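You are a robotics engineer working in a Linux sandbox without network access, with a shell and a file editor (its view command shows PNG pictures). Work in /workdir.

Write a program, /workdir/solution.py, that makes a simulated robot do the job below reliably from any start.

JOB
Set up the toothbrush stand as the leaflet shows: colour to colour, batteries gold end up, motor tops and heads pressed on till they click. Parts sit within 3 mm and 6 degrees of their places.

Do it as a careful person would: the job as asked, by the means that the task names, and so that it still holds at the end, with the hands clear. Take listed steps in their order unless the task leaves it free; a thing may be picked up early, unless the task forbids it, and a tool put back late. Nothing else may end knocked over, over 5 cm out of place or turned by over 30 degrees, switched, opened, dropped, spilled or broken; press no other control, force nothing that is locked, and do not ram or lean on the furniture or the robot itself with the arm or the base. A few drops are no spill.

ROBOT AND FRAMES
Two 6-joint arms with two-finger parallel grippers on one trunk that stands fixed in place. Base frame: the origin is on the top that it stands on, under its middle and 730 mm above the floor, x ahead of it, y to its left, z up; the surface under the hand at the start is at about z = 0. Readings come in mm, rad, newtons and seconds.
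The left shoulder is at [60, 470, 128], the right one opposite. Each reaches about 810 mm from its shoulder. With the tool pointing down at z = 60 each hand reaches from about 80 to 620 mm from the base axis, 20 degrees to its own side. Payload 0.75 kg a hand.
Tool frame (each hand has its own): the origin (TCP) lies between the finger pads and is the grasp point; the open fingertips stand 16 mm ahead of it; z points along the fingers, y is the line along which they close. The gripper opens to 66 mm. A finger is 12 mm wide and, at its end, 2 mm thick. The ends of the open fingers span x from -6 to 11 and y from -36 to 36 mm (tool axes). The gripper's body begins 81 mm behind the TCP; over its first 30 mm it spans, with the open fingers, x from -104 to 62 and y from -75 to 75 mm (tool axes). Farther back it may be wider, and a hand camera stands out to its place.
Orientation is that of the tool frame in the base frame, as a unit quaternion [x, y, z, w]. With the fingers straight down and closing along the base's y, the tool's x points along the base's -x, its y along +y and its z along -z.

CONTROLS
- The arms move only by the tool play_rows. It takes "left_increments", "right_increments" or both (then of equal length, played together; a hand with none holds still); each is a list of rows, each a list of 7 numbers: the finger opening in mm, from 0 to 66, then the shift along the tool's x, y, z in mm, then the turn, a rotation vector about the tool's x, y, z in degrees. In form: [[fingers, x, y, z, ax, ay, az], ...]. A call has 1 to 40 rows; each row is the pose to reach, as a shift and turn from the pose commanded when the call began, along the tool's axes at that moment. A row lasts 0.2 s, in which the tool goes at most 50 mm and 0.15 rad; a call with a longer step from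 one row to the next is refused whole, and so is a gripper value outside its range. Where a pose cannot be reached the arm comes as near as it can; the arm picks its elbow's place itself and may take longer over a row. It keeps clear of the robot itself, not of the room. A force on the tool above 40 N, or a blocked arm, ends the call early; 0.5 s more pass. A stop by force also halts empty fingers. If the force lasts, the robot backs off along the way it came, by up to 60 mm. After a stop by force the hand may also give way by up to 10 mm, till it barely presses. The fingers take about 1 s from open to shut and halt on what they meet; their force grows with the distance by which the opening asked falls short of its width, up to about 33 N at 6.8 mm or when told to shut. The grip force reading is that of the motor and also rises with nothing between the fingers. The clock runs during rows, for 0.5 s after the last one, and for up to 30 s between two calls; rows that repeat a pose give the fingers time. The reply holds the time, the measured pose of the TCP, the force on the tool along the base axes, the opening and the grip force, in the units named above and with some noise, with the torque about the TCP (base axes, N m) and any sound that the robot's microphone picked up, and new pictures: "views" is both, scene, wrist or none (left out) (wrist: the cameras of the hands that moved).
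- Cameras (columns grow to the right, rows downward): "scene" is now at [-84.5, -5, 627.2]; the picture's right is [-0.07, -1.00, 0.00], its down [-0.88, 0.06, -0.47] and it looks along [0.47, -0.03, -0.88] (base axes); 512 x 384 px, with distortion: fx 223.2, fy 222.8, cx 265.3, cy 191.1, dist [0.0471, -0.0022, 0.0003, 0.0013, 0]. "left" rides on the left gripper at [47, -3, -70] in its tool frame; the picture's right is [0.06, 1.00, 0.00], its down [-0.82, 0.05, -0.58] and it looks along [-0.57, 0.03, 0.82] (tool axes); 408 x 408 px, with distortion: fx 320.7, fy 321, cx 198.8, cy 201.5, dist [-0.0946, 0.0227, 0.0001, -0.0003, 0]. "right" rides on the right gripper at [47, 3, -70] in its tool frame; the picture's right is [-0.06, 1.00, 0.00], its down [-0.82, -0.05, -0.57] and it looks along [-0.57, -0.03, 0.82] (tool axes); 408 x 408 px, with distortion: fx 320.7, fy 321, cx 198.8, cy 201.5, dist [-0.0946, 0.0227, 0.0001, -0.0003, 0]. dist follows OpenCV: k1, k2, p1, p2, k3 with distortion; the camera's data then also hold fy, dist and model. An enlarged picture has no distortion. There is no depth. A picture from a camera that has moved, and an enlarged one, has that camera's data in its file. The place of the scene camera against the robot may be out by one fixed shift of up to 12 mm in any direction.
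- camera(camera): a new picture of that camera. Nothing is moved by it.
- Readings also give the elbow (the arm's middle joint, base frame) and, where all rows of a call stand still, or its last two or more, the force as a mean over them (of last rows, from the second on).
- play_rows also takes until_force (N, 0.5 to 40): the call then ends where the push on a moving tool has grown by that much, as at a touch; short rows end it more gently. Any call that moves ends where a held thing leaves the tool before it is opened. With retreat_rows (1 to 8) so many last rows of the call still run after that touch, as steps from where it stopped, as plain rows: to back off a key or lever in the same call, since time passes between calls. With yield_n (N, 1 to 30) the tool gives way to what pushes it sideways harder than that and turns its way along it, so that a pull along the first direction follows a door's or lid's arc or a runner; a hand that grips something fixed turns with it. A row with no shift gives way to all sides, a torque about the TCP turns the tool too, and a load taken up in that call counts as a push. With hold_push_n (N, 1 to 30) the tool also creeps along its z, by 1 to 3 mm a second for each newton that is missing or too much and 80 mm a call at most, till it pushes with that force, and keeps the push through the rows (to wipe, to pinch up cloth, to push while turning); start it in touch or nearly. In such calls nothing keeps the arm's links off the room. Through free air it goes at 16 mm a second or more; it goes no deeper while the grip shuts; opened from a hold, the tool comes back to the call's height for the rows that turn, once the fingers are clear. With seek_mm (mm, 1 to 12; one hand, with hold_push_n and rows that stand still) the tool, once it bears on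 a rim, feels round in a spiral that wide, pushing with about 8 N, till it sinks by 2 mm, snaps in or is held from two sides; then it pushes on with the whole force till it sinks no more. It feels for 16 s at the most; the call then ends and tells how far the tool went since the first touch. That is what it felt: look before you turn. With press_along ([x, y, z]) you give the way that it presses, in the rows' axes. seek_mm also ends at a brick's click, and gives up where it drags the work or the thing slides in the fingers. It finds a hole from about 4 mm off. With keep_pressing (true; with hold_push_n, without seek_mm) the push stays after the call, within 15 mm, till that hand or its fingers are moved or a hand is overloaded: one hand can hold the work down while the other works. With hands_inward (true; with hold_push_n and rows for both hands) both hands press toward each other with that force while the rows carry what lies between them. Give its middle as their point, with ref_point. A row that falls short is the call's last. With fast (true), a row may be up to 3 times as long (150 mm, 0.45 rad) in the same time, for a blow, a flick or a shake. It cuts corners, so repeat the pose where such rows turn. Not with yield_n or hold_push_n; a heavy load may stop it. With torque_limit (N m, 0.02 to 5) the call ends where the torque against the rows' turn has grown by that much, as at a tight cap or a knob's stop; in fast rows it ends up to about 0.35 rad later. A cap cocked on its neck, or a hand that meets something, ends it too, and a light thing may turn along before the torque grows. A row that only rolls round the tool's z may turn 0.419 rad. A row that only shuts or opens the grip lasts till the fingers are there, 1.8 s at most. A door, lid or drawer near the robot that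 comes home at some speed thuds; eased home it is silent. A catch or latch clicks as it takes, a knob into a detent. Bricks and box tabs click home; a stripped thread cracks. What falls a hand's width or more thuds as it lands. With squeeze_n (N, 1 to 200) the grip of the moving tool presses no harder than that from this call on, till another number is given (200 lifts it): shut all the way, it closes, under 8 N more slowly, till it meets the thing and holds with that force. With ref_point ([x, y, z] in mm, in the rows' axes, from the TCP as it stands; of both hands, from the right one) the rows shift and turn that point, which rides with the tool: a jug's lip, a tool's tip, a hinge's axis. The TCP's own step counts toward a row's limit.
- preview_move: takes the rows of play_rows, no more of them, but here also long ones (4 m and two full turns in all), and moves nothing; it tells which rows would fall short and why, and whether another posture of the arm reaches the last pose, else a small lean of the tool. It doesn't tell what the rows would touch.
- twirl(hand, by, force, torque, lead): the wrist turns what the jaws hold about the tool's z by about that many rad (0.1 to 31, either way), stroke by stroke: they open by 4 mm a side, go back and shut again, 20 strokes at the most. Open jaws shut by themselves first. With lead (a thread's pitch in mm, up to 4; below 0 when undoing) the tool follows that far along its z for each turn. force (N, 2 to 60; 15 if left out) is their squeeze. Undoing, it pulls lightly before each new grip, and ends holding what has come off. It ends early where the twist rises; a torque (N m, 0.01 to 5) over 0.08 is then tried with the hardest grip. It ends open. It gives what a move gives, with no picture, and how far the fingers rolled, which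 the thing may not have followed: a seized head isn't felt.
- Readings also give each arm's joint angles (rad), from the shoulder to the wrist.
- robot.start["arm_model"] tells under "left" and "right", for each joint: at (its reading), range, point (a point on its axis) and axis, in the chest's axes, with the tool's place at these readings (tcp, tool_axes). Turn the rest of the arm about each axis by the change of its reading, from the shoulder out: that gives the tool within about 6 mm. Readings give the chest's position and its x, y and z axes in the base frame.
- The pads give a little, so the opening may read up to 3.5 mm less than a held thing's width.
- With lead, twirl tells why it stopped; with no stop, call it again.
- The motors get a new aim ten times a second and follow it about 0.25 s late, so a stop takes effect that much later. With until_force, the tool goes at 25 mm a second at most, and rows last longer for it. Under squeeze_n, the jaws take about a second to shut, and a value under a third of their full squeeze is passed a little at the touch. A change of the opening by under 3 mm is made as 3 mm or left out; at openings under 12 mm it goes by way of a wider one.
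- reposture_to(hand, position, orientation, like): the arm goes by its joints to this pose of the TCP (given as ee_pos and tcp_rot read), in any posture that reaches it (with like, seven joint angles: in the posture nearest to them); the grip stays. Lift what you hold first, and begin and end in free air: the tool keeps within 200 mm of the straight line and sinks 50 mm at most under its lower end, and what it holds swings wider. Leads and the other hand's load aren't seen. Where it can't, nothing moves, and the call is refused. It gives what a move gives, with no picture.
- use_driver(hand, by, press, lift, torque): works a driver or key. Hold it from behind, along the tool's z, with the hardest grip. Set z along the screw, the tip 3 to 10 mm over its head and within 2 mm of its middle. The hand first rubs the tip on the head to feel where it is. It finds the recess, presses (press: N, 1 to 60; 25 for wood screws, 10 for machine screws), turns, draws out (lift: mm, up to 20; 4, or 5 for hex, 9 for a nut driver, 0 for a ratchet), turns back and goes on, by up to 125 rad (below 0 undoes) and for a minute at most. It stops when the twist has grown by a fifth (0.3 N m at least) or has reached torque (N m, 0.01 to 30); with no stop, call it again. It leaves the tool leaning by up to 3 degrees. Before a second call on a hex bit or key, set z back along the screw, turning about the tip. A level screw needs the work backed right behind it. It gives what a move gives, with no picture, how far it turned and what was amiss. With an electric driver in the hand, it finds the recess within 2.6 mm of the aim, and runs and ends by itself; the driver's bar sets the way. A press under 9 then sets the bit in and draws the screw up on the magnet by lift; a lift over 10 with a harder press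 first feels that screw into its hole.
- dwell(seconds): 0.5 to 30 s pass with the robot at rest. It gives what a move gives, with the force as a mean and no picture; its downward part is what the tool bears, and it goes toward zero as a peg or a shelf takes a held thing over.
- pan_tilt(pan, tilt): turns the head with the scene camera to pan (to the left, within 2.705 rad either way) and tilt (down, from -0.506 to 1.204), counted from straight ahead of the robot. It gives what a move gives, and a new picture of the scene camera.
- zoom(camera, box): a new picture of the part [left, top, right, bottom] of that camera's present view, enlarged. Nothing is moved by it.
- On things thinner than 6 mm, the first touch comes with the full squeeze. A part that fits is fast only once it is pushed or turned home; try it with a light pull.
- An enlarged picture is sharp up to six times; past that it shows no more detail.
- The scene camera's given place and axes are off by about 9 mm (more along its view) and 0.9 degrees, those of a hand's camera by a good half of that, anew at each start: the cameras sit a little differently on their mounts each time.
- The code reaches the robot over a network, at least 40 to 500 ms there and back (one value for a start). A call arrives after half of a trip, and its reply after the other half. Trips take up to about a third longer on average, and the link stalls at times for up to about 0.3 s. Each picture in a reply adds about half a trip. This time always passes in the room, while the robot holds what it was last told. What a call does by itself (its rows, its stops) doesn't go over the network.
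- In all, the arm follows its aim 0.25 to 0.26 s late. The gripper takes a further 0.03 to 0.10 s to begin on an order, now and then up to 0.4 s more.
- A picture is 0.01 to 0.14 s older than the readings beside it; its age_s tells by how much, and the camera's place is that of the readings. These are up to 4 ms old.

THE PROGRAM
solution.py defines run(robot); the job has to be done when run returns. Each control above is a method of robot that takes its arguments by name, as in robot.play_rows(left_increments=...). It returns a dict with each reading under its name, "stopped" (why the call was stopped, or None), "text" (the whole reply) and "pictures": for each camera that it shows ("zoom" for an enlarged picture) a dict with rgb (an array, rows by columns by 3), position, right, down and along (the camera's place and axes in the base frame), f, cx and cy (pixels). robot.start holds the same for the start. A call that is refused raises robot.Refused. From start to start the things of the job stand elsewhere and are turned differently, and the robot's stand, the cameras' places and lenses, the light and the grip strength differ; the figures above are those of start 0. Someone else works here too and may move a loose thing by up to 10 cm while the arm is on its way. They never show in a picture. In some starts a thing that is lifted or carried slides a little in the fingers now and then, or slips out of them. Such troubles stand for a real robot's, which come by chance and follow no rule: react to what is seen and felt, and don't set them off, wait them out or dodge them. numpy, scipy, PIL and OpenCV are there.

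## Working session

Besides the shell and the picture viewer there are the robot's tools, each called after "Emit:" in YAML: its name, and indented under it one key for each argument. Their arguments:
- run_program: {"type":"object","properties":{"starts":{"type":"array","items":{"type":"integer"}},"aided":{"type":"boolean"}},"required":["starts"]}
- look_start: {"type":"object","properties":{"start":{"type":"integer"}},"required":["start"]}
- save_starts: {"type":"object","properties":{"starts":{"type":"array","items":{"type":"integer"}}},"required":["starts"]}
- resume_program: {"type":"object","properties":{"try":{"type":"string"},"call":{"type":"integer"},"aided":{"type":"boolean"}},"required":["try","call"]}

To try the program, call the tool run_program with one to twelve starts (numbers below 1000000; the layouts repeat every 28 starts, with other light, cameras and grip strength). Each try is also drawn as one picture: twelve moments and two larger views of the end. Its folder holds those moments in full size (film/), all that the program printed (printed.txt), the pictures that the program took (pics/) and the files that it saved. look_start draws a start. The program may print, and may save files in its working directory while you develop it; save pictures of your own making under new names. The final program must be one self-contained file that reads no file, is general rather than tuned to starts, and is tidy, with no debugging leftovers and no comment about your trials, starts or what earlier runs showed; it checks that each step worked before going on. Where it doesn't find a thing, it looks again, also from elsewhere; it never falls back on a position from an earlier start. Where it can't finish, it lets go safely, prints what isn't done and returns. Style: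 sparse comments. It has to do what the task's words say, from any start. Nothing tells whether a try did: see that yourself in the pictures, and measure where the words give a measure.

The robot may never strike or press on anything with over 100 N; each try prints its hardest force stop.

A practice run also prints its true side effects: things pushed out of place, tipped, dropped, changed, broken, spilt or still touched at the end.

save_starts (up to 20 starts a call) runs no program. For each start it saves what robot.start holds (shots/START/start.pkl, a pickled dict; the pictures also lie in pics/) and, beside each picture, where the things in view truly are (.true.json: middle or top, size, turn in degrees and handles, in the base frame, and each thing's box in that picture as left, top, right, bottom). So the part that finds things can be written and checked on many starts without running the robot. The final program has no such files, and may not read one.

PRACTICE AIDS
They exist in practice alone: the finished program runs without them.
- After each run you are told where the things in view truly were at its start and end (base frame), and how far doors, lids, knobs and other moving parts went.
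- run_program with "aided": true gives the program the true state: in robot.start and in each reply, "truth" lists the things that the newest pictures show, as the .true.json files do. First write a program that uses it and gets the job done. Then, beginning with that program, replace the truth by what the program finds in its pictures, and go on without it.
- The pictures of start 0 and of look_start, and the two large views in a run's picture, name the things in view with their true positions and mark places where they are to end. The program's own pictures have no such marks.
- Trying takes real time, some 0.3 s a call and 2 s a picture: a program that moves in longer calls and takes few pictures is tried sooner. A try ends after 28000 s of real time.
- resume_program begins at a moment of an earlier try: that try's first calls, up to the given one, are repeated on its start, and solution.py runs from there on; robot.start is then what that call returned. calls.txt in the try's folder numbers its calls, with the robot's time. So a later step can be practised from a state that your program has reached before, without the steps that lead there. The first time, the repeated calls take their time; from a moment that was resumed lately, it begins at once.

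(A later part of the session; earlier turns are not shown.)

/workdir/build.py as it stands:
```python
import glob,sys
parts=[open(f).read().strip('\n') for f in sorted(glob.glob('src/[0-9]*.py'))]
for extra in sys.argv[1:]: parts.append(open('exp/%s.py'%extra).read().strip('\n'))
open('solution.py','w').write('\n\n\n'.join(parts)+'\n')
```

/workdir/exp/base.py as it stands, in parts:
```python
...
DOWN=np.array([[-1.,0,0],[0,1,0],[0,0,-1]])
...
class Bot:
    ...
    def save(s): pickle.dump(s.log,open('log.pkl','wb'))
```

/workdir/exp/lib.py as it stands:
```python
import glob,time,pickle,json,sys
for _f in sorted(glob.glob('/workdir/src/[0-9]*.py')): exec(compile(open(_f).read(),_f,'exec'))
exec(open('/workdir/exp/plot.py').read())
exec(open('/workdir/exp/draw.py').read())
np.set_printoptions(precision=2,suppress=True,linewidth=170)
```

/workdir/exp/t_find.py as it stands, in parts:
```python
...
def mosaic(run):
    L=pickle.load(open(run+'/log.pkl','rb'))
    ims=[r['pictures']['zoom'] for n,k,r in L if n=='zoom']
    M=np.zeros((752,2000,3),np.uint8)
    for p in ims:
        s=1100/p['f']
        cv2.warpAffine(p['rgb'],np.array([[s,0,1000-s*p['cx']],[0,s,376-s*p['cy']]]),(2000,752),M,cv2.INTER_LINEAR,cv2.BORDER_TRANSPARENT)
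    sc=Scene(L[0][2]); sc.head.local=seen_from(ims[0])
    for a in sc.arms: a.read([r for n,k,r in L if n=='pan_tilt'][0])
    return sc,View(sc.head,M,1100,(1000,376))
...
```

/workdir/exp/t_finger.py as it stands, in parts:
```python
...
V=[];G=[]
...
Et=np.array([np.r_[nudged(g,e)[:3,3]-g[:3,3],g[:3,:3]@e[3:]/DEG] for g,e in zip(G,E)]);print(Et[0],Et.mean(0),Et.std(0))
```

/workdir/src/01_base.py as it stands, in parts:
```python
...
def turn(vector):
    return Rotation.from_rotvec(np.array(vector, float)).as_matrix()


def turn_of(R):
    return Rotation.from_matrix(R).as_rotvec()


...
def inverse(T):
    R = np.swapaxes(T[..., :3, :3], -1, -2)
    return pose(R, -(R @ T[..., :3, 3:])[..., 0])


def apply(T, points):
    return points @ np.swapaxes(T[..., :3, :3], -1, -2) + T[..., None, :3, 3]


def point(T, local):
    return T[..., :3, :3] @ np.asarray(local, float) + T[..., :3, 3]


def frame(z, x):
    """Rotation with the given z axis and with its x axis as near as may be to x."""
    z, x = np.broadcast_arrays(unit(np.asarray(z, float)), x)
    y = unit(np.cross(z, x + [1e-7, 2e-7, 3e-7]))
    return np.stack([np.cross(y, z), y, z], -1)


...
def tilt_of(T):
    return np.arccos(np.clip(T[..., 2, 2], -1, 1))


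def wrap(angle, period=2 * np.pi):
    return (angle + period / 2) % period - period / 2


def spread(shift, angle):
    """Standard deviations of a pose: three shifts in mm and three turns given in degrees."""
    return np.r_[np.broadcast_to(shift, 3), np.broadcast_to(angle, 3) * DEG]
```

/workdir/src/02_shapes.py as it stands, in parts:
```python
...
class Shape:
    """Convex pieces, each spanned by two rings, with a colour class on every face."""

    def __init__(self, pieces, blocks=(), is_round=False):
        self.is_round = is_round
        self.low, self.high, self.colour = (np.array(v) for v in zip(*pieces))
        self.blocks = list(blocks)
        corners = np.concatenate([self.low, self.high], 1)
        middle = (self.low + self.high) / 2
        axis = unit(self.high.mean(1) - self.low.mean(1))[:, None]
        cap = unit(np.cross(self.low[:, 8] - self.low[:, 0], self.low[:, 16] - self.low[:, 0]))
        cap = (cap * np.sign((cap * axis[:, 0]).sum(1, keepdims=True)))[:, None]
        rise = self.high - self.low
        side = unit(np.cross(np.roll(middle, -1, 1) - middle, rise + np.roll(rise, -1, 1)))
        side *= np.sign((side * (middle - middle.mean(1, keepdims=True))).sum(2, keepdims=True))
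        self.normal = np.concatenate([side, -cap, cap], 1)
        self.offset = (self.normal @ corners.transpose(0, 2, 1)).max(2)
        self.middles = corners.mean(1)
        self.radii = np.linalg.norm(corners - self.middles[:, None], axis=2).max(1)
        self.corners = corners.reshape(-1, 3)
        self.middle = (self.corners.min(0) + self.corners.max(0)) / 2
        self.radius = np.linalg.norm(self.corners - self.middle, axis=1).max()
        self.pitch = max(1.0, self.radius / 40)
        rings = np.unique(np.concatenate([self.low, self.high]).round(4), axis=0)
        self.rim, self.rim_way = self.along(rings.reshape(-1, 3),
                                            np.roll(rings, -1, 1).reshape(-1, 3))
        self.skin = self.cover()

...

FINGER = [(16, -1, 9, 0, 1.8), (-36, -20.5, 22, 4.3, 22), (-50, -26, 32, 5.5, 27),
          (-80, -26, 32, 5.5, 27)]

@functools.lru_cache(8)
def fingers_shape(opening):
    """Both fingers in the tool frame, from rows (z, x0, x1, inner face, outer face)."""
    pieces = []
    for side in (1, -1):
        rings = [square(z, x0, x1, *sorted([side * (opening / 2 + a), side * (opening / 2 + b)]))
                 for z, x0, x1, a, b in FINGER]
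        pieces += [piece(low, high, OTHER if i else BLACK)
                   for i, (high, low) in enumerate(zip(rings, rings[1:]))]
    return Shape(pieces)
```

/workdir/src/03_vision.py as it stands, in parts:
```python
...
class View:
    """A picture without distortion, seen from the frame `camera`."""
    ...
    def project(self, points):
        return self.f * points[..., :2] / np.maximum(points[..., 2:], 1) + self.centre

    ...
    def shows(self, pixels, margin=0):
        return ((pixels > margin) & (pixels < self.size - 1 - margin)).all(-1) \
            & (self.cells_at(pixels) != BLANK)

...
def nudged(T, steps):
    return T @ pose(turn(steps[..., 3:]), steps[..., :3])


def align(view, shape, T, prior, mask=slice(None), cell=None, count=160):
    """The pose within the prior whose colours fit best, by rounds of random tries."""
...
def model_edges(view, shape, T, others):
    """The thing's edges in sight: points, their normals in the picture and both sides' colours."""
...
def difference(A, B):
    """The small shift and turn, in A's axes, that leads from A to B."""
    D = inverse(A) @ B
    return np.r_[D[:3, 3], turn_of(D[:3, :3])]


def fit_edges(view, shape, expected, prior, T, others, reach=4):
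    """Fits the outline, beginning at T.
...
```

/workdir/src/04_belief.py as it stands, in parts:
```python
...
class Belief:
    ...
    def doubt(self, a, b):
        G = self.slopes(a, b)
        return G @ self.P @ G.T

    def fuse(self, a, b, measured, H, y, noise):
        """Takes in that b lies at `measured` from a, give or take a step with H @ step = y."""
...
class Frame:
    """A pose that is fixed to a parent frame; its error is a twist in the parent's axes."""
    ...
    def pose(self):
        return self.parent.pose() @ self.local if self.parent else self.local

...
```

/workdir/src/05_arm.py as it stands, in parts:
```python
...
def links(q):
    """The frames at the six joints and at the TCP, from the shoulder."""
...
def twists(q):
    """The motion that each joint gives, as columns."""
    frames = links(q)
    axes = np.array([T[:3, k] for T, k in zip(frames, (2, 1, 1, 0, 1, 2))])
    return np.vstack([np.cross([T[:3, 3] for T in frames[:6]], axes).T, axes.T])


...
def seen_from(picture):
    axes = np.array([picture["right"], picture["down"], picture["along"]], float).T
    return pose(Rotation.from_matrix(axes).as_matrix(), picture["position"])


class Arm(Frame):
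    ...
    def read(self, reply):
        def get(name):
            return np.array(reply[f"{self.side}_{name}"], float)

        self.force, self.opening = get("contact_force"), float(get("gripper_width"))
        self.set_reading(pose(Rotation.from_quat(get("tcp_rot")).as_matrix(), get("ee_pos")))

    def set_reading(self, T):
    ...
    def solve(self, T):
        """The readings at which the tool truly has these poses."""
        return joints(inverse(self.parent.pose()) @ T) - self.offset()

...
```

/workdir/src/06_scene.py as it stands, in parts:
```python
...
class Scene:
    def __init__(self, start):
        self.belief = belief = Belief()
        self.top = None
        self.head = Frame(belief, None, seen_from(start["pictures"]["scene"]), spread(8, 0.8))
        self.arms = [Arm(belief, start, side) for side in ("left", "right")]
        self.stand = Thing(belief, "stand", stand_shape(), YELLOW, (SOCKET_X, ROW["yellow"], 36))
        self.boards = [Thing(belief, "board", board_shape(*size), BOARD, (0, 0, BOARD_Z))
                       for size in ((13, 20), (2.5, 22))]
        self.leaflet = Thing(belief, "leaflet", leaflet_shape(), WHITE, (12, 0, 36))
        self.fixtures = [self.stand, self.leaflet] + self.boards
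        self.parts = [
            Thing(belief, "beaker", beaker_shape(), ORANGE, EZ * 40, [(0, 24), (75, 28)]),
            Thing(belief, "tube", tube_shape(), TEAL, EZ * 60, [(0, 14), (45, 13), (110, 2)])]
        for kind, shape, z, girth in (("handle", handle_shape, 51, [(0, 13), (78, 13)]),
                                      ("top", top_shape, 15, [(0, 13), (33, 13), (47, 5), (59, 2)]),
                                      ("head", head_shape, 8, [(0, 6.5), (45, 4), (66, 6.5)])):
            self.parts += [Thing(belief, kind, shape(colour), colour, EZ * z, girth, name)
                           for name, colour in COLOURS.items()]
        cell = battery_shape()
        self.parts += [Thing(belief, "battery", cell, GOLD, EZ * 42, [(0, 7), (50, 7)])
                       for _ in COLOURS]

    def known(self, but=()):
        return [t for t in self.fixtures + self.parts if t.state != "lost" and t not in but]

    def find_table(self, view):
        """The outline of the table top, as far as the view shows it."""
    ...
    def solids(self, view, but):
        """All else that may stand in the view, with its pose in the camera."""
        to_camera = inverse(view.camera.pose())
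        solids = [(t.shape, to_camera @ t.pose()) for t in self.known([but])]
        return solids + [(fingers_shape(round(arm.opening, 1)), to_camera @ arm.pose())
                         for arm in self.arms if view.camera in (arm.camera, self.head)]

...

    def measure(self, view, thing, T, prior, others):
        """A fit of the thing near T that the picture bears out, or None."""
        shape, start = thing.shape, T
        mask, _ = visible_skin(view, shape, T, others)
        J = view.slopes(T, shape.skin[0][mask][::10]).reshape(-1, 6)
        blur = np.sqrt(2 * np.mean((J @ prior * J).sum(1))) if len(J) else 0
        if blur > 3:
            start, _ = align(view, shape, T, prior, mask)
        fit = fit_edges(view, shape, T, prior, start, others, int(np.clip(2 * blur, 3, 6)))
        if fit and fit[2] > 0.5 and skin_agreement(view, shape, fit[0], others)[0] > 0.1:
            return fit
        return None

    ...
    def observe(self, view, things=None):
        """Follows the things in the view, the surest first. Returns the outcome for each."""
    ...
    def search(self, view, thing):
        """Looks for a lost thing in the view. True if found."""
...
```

```bash
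cd /workdir && cat >> exp/t_finger.py <<'E'
r=abs(o.fun[:len(V)*82]).reshape(-1,82)*.3
for k in range(len(V)-46,len(V)-22): print(Et[V[k][0]],(r[k]>.5).sum())
ok=np.array([V[k][0] for k in range(len(V)) if (r[k]>.5).sum()<8]);ok=np.unique(ok);print(len(ok),Et[ok].mean(0),Et[ok].std(0))
E
python3 exp/t_finger.py | tail -25
```

```text
[ 2.75 -2.36  4.68 -0.88  0.39 -0.77] 1
[-0.75  4.37  6.28 -0.11 -0.25  0.26] 0
[-1.28 -3.03 -2.27  0.28  0.12 -0.06] 1
[-0.89  1.15  2.03 -0.02  0.14  0.75] 1
[ 1.72  2.62  1.5  -0.19  0.22 -0.43] 3
[-3.88 -1.09 -0.4   0.09 -0.19  0.19] 1
[ 1.9   3.6   9.02 -1.59 -5.93  5.1 ] 17
[ 1.22  5.94 -0.6   0.74  0.4  -0.25] 1
[ 3.22 -2.83 -0.54 -0.3  -0.23 -0.93] 1
[ 0.6  -3.5  -7.05  0.07 -0.45  0.35] 1
[ 3.27 -0.1   3.78 -0.83  0.32 -0.73] 3
[-0.67 -3.12  3.51  0.28 -0.05  0.16] 1
[ 0.61  4.33 -0.24 -0.26 -0.25 -0.36] 2
[ 6.19  1.15 -0.18  0.14 -0.19  0.17] 0
[-6.    0.01  3.11 -0.52 -0.31 -0.57] 1
[ 1.31  1.84  7.3   1.61 -0.05  3.03] 4
[-2.69  3.68  2.36 -0.59 -0.52  0.45] 2
[ 5.1   5.03  3.18  2.22 -1.8   0.14] 16
[-0.31 -0.14 -0.33 -0.07 -0.36 -0.07] 0
[-2.51 -0.7   3.73 -0.04  0.48  0.07] 1
[-3.32 -1.86  0.92  0.01  0.45  1.37] 8
[  3.62   0.14 -27.91  -1.09   0.2    1.89] 18
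[-2.36  5.11  0.74 -0.52 -0.39 -0.74] 6
[ 0.87  1.63  4.82 -0.07  0.18  1.05] 0
39 [ 0.18  0.02  1.07 -0.09 -0.01  0.15] [3.21 2.82 3.92 0.5  0.3  0.92]
```

```bash
cd /workdir && python3 - <<'E'
s=open('src/02_shapes.py').read()
a=s.index('FINGER = [');b=s.index('@functools')
s=s[:a]+'''FINGER = np.array([(16, -1.4, 8.5, -0.1, 1.7), (-36, -20.2, 19.3, 5.15, 23.3),
                   (-50, -26, 27, 6.3, 40), (-80, -26, 27, 6.3, 60)])


'''+s[b:]
s=s.replace("    return Shape(pieces)\n","    return Shape(pieces, pitch=1.0)\n")
s=s.replace("is_round=False):\n        self.is_round = is_round\n","is_round=False, pitch=None):\n        self.is_round = is_round\n")
s=s.replace("self.pitch = max(1.0, self.radius / 40)","self.pitch = pitch or max(0.8, self.radius / 50)")
open('src/02_shapes.py','w').write(s)
s=open('src/06_scene.py').read()
s=s.replace('''    def __init__(self, start):
        self.belief = belief = Belief()
        self.top = None
        self.head = Frame(belief, None, seen_from(start["pictures"]["scene"]), spread(8, 0.8))
        self.arms = [Arm(belief, start, side) for side in ("left", "right")]
''','''    def __init__(self, belief, head, arms):
        self.belief, self.head, self.arms = belief, head, arms
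        self.top = None
''')
s=s.replace('''    def measure(self''','''    def see_fingers(self, view, arm):
        """Fits the empty fingers, which tells how the camera sits on the hand. True if seen."""
        T, shape = inverse(arm.camera.local), fingers_shape(round(arm.opening, 1))
        prior = self.belief.doubt(arm.camera, arm)
        start, _ = align(view, shape, T, prior)
        fit = fit_edges(view, shape, T, prior, start, [], 8)
        if not fit or fit[2] < 0.75:
            return False
        H, y = fit[1]
        slack = H * spread([0.3, 0.1, 0.3], 0.2)
        self.belief.fuse(arm.camera, arm, fit[0], H, y, np.eye(6) + slack @ slack.T)
        return True

    def measure(self''')
open('src/06_scene.py','w').write(s)
s=open('exp/t_find.py').read()
s=s.replace("sc=Scene(L[0][2]); sc.head.local=seen_from(ims[0])","B=Belief(); sc=Scene(B,Frame(B,None,seen_from(ims[0]),spread(8,.8)),[Arm(B,L[0][2],h) for h in('left','right')])")
open('exp/t_find.py','w').write(s)
E
cat > src/07_hand.py <<'E'
# Moving a hand and taking pictures.

FULL_OPENING = 66.0


class Stopped(Trouble):
    """The robot ended a move early."""


def weight_levers(q):
    """The torque of the arm's own weight on each joint, in units of about 1 N m."""
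    frames = links(q)
    elbow, wrist, tool = frames[2][:3, 3], frames[3][:3, 3], frames[6][:3, 3]
    masses = [(1, 0.8, elbow / 2), (3, 0.9, (elbow + wrist) / 2), (6, 1.0, 0.6 * wrist + 0.4 * tool)]
    motion = twists(q)
    return sum(-0.00981 * mass * (motion[2] + np.cross(motion[3:].T, at)[:, 2]) * (np.arange(6) < n + 1)
               for n, mass, at in masses)


class Lag:
    """Learns how far each joint rests from its command: sag, a bias and a band of friction."""

    def __init__(self):
        self.terms = np.array([[0, 0, 0.2], [0.12, 0, 0.55], [0.14, 0, 0.45],
                               [0.5, 0, 0.15], [0.3, 0, 0.15], [0, 0, 0.3]]) * DEG
        self.P = np.array([np.diag(np.array([sag, 0.2, 0.12]) * DEG) ** 2
                           for sag in (0, 0.04, 0.04, 0.3, 0.3, 0)])

    @staticmethod
    def features(q, way):
        return np.c_[weight_levers(q), np.ones(6), -way]

    def at(self, q, way):
        return (self.terms * self.features(q, way)).sum(1)

    def learn(self, q, way, lag):
        self.P[:, 1, 1] += (0.04 * DEG) ** 2
        x = self.features(q, way)
        Px = (self.P @ x[..., None])[..., 0]
        gain = Px / ((Px * x).sum(1) + (0.1 * DEG) ** 2)[:, None] * (np.abs(way) > 0.9)[:, None]
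        self.terms += gain * np.clip(lag - self.at(q, way), -0.6 * DEG, 0.6 * DEG)[:, None]
        self.P -= gain[:, :, None] * Px[:, None]


class Hand(Arm):
    def __init__(self, belief, robot, side):
        super().__init__(belief, robot.start, side)
        self.robot, self.pair = robot, [self]
        self.lag = Lag()
        self.aim = None
        self.grip = FULL_OPENING

    def call(self, name, **arguments):
        reply = getattr(self.robot, name)(**arguments)
        for hand in self.pair:
            hand.read(reply)
        return reply

    def resync(self):
        """Makes the commanded pose known by commanding the present one outright."""
        aim = self.mount @ links(self.q - self.lag.at(self.q, np.zeros(6)))[-1]
        self.call("reposture_to", hand=self.side, position=aim[:3, 3].tolist(),
                  orientation=Rotation.from_matrix(aim[:3, :3]).as_quat().tolist())
        self.aim = aim

    def play(self, aims, grips, **options):
        """Plays poses for the motors, each with an opening."""
        for first in range(0, len(aims), 40):
            steps = inverse(self.aim) @ aims[first:first + 40]
            rows = np.c_[np.clip(grips[first:first + 40], 0, FULL_OPENING), steps[:, :3, 3],
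                         turn_of(steps[:, :3, :3]) / DEG]
            reply = self.call("play_rows", **{self.side + "_increments": rows.tolist()}, **options)
            self.aim, self.grip = aims[first:first + 40][-1], rows[-1, 0]
            if reply["stopped"]:
                self.aim = None
                raise Stopped(reply["stopped"])
        return reply

    def drive(self, path, speed=1.0, grip=None, push=np.zeros(6), free=True):
        """Goes through joint readings, with the commands set off by the expected lag."""
        if self.aim is None:
            self.resync()
        path = np.vstack([self.q, path])
        steps = (lambda T: inverse(T[:-1]) @ T[1:])(links(path)[-1])
        lengths = np.max([np.linalg.norm(steps[:, :3, 3], axis=1) / 36,
                          np.linalg.norm(turn_of(steps[:, :3, :3]), axis=1) / 0.11,
                          np.abs(np.diff(path, axis=0)).max(1) / 0.16], 0) / speed + 1e-6
        total = lengths.sum()
        pace = np.ones(int(total + 1 + 1.4 * (total > 1)))
        pace[[0, -1]] = 0.3
        way, aims, before = np.zeros(6), [], self.q
        for k, s in enumerate(np.cumsum(pace) / pace.sum() * total):
            q = np.array([np.interp(s, np.r_[0, np.cumsum(lengths)], column) for column in path.T])
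            way = np.clip(way + (q - before) / (0.04 * DEG), -1, 1)
            aims.append(q - self.lag.at(q, way) + push * (k + 1) / len(pace))
            before = q
        grip = self.grip if grip is None else grip
        aims.append(aims[-1])
        reply = self.play(self.mount @ links(np.array(aims))[-1], np.full(len(aims), grip))
        if free:
            self.lag.learn(self.q, way, wrap(self.q - aims[-1]))
        return reply

    def line(self, T, start=None):
        """Joint readings along the straight way to a true pose."""
        start = self.pose() if start is None else start
        step = difference(start, T)
        count = 1 + int(max(np.linalg.norm(step[:3]) / 12, np.linalg.norm(step[3:]) / 0.08))
        return self.solve(nudged(start, np.linspace(0, 1, count + 1)[1:, None] * step))

    def error(self, T, at=np.zeros(3)):
        """How far the tool's point `at` and its axes are from where T would have them."""
        return (np.linalg.norm(point(T, at) - point(self.pose(), at)),
                np.linalg.norm(difference(self.pose(), T)[3:]))

    def settle(self, T, within=0.7, at=np.zeros(3), speed=0.5):
        for _ in range(6):
            far, turned = self.error(T, at)
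            if far < within and turned < within * DEG:
                return True
            self.drive(self.line(T), speed)
        return self.error(T, at)[0] < 2 * within

    def set_grip(self, opening, **options):
        if self.aim is None:
            self.resync()
        aim = self.mount @ links(self.q - self.lag.at(self.q, np.zeros(6)))[-1]
        return self.play(np.array([aim] * 3), np.full(3, opening), **options)

    def view(self, at=None, zoom=1.0):
        """A picture from the hand's camera, enlarged about a point of the base frame."""
        f, centre = self.lens
        size = np.array(self.robot.start["pictures"][self.side]["rgb"].shape[1::-1])
        half = size / zoom / 2
        if at is not None:
            seen = point(inverse(self.camera.pose()), at)
            centre = centre + f * seen[:2] / max(seen[2], 1)
        centre = np.clip(centre, half, size - half)
        box_ = np.r_[centre - half, centre + half].tolist()
        picture = self.robot.zoom(camera=self.side, box=box_)["pictures"]["zoom"]
        self.set_reading(seen_from(picture) @ inverse(self.eye))
        return View(self.camera, picture["rgb"], picture["f"], (picture["cx"], picture["cy"]))


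class Head(Frame):
    """The scene camera, turned once to where it has the whole table in view."""

    def __init__(self, belief, robot):
        self.robot = robot
        self.wide = robot.pan_tilt(pan=0.15, tilt=1.0)["pictures"]["scene"]
        super().__init__(belief, None, seen_from(self.wide), spread(8, 0.8))

    def view(self, points, f=1100):
        """An enlarged view that takes in the points, stitched from as many pictures as needed."""
        seen = apply(inverse(self.pose()), points)
        seen = (seen[:, :2] / seen[:, 2:]).clip([-1, -0.55], [1, 0.55]) * f
        wide = self.wide
        tile = np.array(wide["rgb"].shape[1::-1])
        count = np.ceil(np.ptp(seen, axis=0) / (tile - 24)).astype(int).clip(1)
        size = count * (tile - 24)
        centre = size / 2 - (seen.min(0) + seen.max(0)) / 2
        whole = np.zeros((size[1], size[0], 3), np.float32)
        for place in itertools.product(*map(range, count)):
            ray = ((np.array(place) + 0.5) * (tile - 24) - centre) / f
            k1, k2 = wide["dist"][:2]
            at = wide["f"] * ray * (1 + k1 * (ray @ ray) + k2 * (ray @ ray) ** 2) + (wide["cx"], wide["cy"])
            half = tile * wide["f"] / f / 2
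            at = np.clip(at, half, tile - half)
            picture = self.robot.zoom(camera="scene", box=np.r_[at - half, at + half].tolist())["pictures"]["zoom"]
            scale = f / picture["f"]
            to_whole = np.c_[np.eye(2) * scale, centre - scale * np.array([picture["cx"], picture["cy"]])]
            layer = cv2.warpAffine(np.float32(picture["rgb"]) + 1, to_whole, tuple(size),
                                   flags=cv2.INTER_LINEAR, borderValue=(np.nan,) * 3)
            new = ~np.isnan(layer[..., 0])
            shared = new & (whole[..., 0] > 0)
            gain = whole[shared].mean(0) / layer[shared].mean(0) if shared.sum() > 200 else 1
            whole[new] = layer[new] * gain
        return View(self, np.uint8(whole.clip(0, 255)), f, centre)
E
cat > exp/debug.py <<'E'
import pickle, time, traceback, os
DEBUG=0
np.set_printoptions(precision=2,suppress=True,linewidth=170)
def canvas(view,k=1):
    im=np.clip(view.rgb**2-8+.5,0,255).astype(np.uint8)
    return cv2.resize(im,None,fx=k,fy=k,interpolation=cv2.INTER_CUBIC) if k!=1 else im
_N=[0]
def snap(scene,view,tag='',res={}):
    im=canvas(view)
    for th in scene.known():
        T=inverse(view.camera.pose())@th.pose()
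        if not view.shows(view.project(apply(T,th.shape.skin[0][::10]))).any(): continue
        pts=model_edges(view,th.shape,T,scene.solids(view,th))[0]
        u=(view.project(apply(T,pts))+.5).astype(int); im[u[:,1],u[:,0]]={True:(255,0,255),False:(255,0,0),None:(0,255,255)}[res.get(th)]
    _N[0]+=1; cv2.putText(im,'%d %s'%(_N[0],tag),(3,14),0,.5,(255,255,0)); cv2.imwrite('v%03d.jpg'%_N[0],im[...,::-1],[1,92]); return _N[0]
class Recorder:
    """Logs every call so that a run can be replayed offline."""
    def __init__(s,robot): s._r=robot; s.start=robot.start; s.Refused=robot.Refused; s._f=open('log.pkl','wb'); pickle.dump(robot.start,s._f)
    def __getattr__(s,name):
        def call(**k):
            try: r=getattr(s._r,name)(**k)
            except s.Refused as e:
                pickle.dump((name,k,str(e)),s._f); raise
            pickle.dump((name,k,r),s._f); s._f.flush(); return r
        return call
def setup(robot):
    robot=Recorder(robot); B=Belief(); hands=[Hand(B,robot,s) for s in('left','right')]
    for h in hands: h.pair=hands
    for h in hands: h.drive(h.line(pose(DOWN,(250,h.sign*470,270))))
    head=Head(B,robot); sc=Scene(B,head,hands)
    v=head.view(np.array([[120,-480,0],[120,620,0],[580,-480,60],[580,640,60.]])); sc.find_table(v)
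    print('missing',[t.name for t in sc.fixtures+sc.parts if not sc.search(v,t)]); snap(sc,v,'survey')
    return robot,sc,hands
def look(sc,h,tag='',at=None,zoom=1,things=None):
    v=h.view(at,zoom); t=time.time(); p0=h.camera.pose(); res=sc.observe(v,things)
    print('look',snap(sc,v,tag,res),tag,'%.1fs'%(time.time()-t),'cam moved',difference(p0,h.camera.pose())*[1,1,1,57,57,57],'seen',sum(r is True for r in res.values()),'gone',[k.name for k,r in res.items() if r is False])
    return v,res
E
cat > exp/e6.py <<'E'
def run(robot):
    robot,sc,hands=setup(robot); rng=np.random.default_rng(1); D=[]
    for h in hands:
        old=h.lag.learn
        def learn(q,way,lag,old=old,h=h): D.append(np.r_[h.sign,q,way,lag,h.lag.at(q,way)]); old(q,way,lag)
        h.lag.learn=learn
        for k in range(7):
            c=point(sc.stand.pose(),(0,h.sign*[100,60,0,200,280,250,60][k],0)); az=np.arctan2(*(c-h.mount[:3,3])[1::-1])
            R=turn(EZ*az)@turn(EY*-[0,20,30,0,10,0,15][k]*DEG)@turn(EZ*[0,40,-40,90,-60,0,0][k]*DEG)@DOWN
            T=pose(R,c+[0,0,[230,170,160,160,160,200,150][k]])
            h.drive(np.linspace(h.q,h.solve(T),12)[1:]); print('arrive',np.array(h.error(T))*[1,57])
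            if k<2: print('fingers',sc.see_fingers(h.view(),h),h.camera.local[:3,3]-h.eye[:3,3])
            look(sc,h,h.side)
            e=[]
            for i in range(5):
                T2=nudged(T,rng.normal(size=6)*spread([2,2,2],0.5)*[1,1,3,0.5,2][i]); h.drive(h.line(T2),.5); e.append(h.error(T2)[0])
                h.drive(h.line(T2),.5); e.append(h.error(T2)[0])
            print(np.array(e))
            if k==0: h.set_grip(30)
        print(h.errors/DEG,h.lag.terms.T/DEG)
        h.drive(np.linspace(h.q,h.solve(pose(DOWN,(250,h.sign*470,270))),12)[1:])
    np.save('D.npy',D)
    for t in sc.known(): print(t.name,point(t.pose(),t.shape.middle).round(1),'%.1f'%(tilt_of(t.pose())/DEG),end=' | ')
E
python3 build.py debug e6
```

```text
(no output)
```

Emit:
run_program:
  starts: [0]

```text
start 0: the program ran to its end; ended at 299 s after 193 calls; force stops 0; side effects: none; picture: runs/010_start0/film.png
truly, at the start (base frame, mm): red brush handle middle [258.0, 306.0, 47.0], turned 178.0 degrees; black brush battery middle [202.0, 382.0, 7.0], turned -1.0 degrees; yellow brush handle middle [331.0, 290.0, 47.0], turned -147.0 degrees; black brush battery middle [275.0, 260.0, 33.0], turned -32.0 degrees; green brush handle middle [213.0, 186.0, 47.0], turned 67.0 degrees; black brush battery middle [325.0, 330.0, 33.0], turned 66.0 degrees; blue brush handle middle [292.0, 205.0, 47.0], turned -122.0 degrees; black brush battery middle [249.0, 123.0, 25.0], turned 148.0 degrees; orange rinse beaker middle [355.0, 210.0, 46.0], turned -90.0 degrees; teal toothpaste tube middle [291.0, -271.0, 63.0], turned 25.0 degrees; red motor top middle [404.0, -286.0, 13.0], turned -48.0 degrees; red brush head middle [199.0, -362.0, 41.0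], turned -93.0 degrees; yellow motor top middle [330.0, -143.0, 13.0], turned 106.0 degrees; yellow brush head middle [201.0, -308.0, 41.0], turned -93.0 degrees; green motor top middle [402.0, -168.0, 13.0], turned 104.0 degrees; green brush head middle [204.0, -254.0, 41.0], turned -93.0 degrees
truly, at the end (base frame, mm): red brush handle middle [258.0, 306.0, 47.0], turned 178.0 degrees; black brush battery middle [202.0, 382.0, 7.0], turned -1.0 degrees; yellow brush handle middle [331.0, 290.0, 47.0], turned -147.0 degrees; black brush battery middle [275.0, 260.0, 33.0], turned -32.0 degrees; green brush handle middle [213.0, 186.0, 47.0], turned 67.0 degrees; black brush battery middle [325.0, 330.0, 33.0], turned 66.0 degrees; blue brush handle middle [292.0, 205.0, 47.0], turned -122.0 degrees; black brush battery middle [249.0, 123.0, 25.0], turned 148.0 degrees; orange rinse beaker middle [355.0, 210.0, 46.0], turned -90.0 degrees; teal toothpaste tube middle [291.0, -271.0, 63.0], turned 25.0 degrees; red motor top middle [404.0, -286.0, 13.0], turned -48.0 degrees; red brush head middle [199.0, -362.0, 41.0], turned -93.0 degrees; yellow motor top middle [330.0, -143.0, 13.0], turned 106.0 degrees; yellow brush head middle [201.0, -308.0, 41.0], turned -93.0 degrees; green motor top middle [402.0, -168.0, 13.0], turned 104.0 degrees; green brush head middle [204.0, -254.0, 41.0], turned -93.0 degrees
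81 0.53 0.6  0.65 1.08 0.99]
arrive [1.91 0.31]
look 8 left 0.4s cam moved [-1.13  0.97  1.15 -0.26 -0.03 -0.23] seen 5 gone []
[1.86 0.98 0.76 1.38 0.92 1.02 0.83 0.84 0.64 0.34]
[-1.27 -0.08 -0.61  0.82 -1.67  0.24 -0.02  0.07  0.01 -0.04 -0.18 -0.02] [[ 0.    0.14  0.13  0.57  0.41  0.  ]
 [ 0.    0.03  0.04  0.05  0.09 -0.1 ]
 [ 0.25  0.55  0.48  0.12  0.11  0.32]]
arrive [3.73 0.7 ]
fingers True [ 3.09 -5.13 -4.62]
look 9 right 0.5s cam moved [-0.25 -1.3  -2.76  0.28 -1.19 -2.06] seen 8 gone []
[1.88 0.66 0.84 1.28 0.4  0.4  0.86 0.69 0.4  0.41]
arrive [0.87 0.22]
fingers True [ 3.02 -4.95 -4.56]
look 10 right 0.6s cam moved [-1.59 -0.3   1.94  0.16  0.12 -0.27] seen 7 gone []
[1.01 0.7  0.49 0.82 0.77 0.88 0.5  0.42 0.29 1.49]
arrive [1.88 0.36]
look 11 right 0.3s cam moved [-1.63  1.67 -0.04 -0.34  0.12 -0.25] seen 5 gone []
[0.42 0.39 0.95 1.42 0.49 0.65 1.63 0.85 0.19 0.61]
arrive [0.77 0.29]
look 12 right 0.4s cam moved [-0.36  0.27  0.01  0.17  0.22 -0.07] seen 4 gone []
[1.55 0.35 0.96 0.5  1.2  0.98 0.37 1.17 0.69 0.56]
arrive [1.43 0.34]
look 13 right 0.2s cam moved [ 1.95  3.37  0.1   0.32 -0.18  0.15] seen 5 gone []
[1.36 0.72 2.17 1.2  1.45 1.58 1.25 1.54 0.47 1.97]
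arrive [0.69 0.23]
look 14 right 0.4s cam moved [ 0.17 -0.56  0.26 -0.19  0.08 -0.02] seen 6 gone []
[1.52 0.39 1.26 0.44 0.89 0.55 1.51 0.91 0.9  0.25]
arrive [1.31 0.44]
look 15 right 0.3s cam moved [1.05 0.31 2.69 0.01 0.01 0.15] seen 2 gone []
[1.32 0.7  0.82 0.42 1.71 0.87 1.49 0.54 1.83 1.26]
[ 0.48  1.   -1.13 -2.09  0.62 -1.05 -0.01  0.15 -0.09  0.06 -0.07  0.08] [[ 0.    0.13  0.14  0.39  0.39  0.  ]
 [ 0.07  0.14 -0.18 -0.04  0.12  0.  ]
 [ 0.37  0.5   0.41  0.13  0.1   0.36]]
stand [278.7 -20.8  23.1] 0.1 | leaflet [579.7 -18.7 116.6] 11.6 | board [289. 241.  10.] 0.0 | board [ 277.1 -287.2   11. ] 0.0 | beaker [360.2 210.7  44.3] 1.2 | tube [ 294.8 -273.5   63.3] 0.6 | red handle [262.2 307.9  47.2] 0.3 | yellow handle [335.7 291.5  47.4] 0.4 | green handle [217.5 187.2  47. ] 0.3 | blue handle [296.4 205.7  47.3] 0.4 | red top [ 409.  -290.    11.3] 113.5 | yellow top [ 333.5 -145.2   11.7] 88.5 | green top [ 408.  -170.3   11.2] 87.7 | blue top [ 404.  -376.     9.1] 87.7 | red head [ 201.  -365.9   41. ] 0.8 | yellow head [ 204.  -311.8   40.6] 0.5 | green head [ 206.8 -257.3   40.7] 0.3 | blue head [ 209.4 -202.2   40.7] 0.3 | battery [203.6 381.3  11.6] 89.7 | battery [329.2 331.8  33.2] 0.5 | battery [279.4 261.3  32.2] 0.0 | battery [252.9 123.4  24.1] 0.3 |
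```

```bash
cd /workdir/runs/010_start0 && head -22 printed.txt | cut -c1-150; python3 - <<'E'
import cv2,numpy as np
a=cv2.imread('v001.jpg');print(a.shape);a=a[:520,500:1500]
b=[cv2.resize(cv2.imread('v%03d.jpg'%k),(520,520),interpolation=cv2.INTER_CUBIC) for k in (2,4,9,12)]
cv2.imwrite('/tmp/a.png',np.vstack([np.hstack([a,b[0],np.zeros((520,40,3),np.uint8)]),np.hstack(b[1:])]))
E
```

```text
missing []
arrive [1.68 0.34]
fingers True [-0.1   0.68  2.96]
look 2 left 0.5s cam moved [-9.24  4.47  1.27 -2.3  -0.15  1.11] seen 6 gone []
[3.1  0.83 1.54 0.96 1.39 1.42 2.39 1.54 1.43 1.26]
arrive [1.42 0.37]
fingers True [-0.23  0.58  2.97]
look 3 left 0.2s cam moved [-0.31 -0.14  0.55  0.11  0.05  0.15] seen 2 gone []
[0.77 1.32 1.66 0.99 0.74 0.64 0.7  1.79 0.48 0.6 ]
arrive [2.08 0.23]
look 4 left 0.5s cam moved [-0.24  1.88 -2.51  0.08 -0.17  0.23] seen 6 gone []
[2.42 2.61 1.91 0.9  0.87 1.05 1.25 0.2  1.03 1.16]
arrive [0.8  0.12]
look 5 left 0.4s cam moved [ 4.19  0.55  1.39  0.16 -0.36 -0.3 ] seen 5 gone ['green handle']
[1.73 0.3  1.14 1.71 1.62 1.23 0.18 0.59 1.03 2.51]
arrive [2.12 0.72]
look 6 left 0.8s cam moved [ 2.69  2.01 -0.41  0.48 -0.55  0.32] seen 9 gone ['battery']
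[1.49 2.19 1.32 1.41 2.27 1.09 0.97 1.6  0.4  1.74]
arrive [1.27 0.48]
look 7 left 0.5s cam moved [ 0.59 -0.23  2.32  0.02 -0.06 -0.03] seen 6 gone ['battery']
[0.38 0.19 0.88 0.65 0.81 0.53 0.6  0.65 1.08 0.99]
arrive [1.91 0.31]
(1080, 1952, 3)
```

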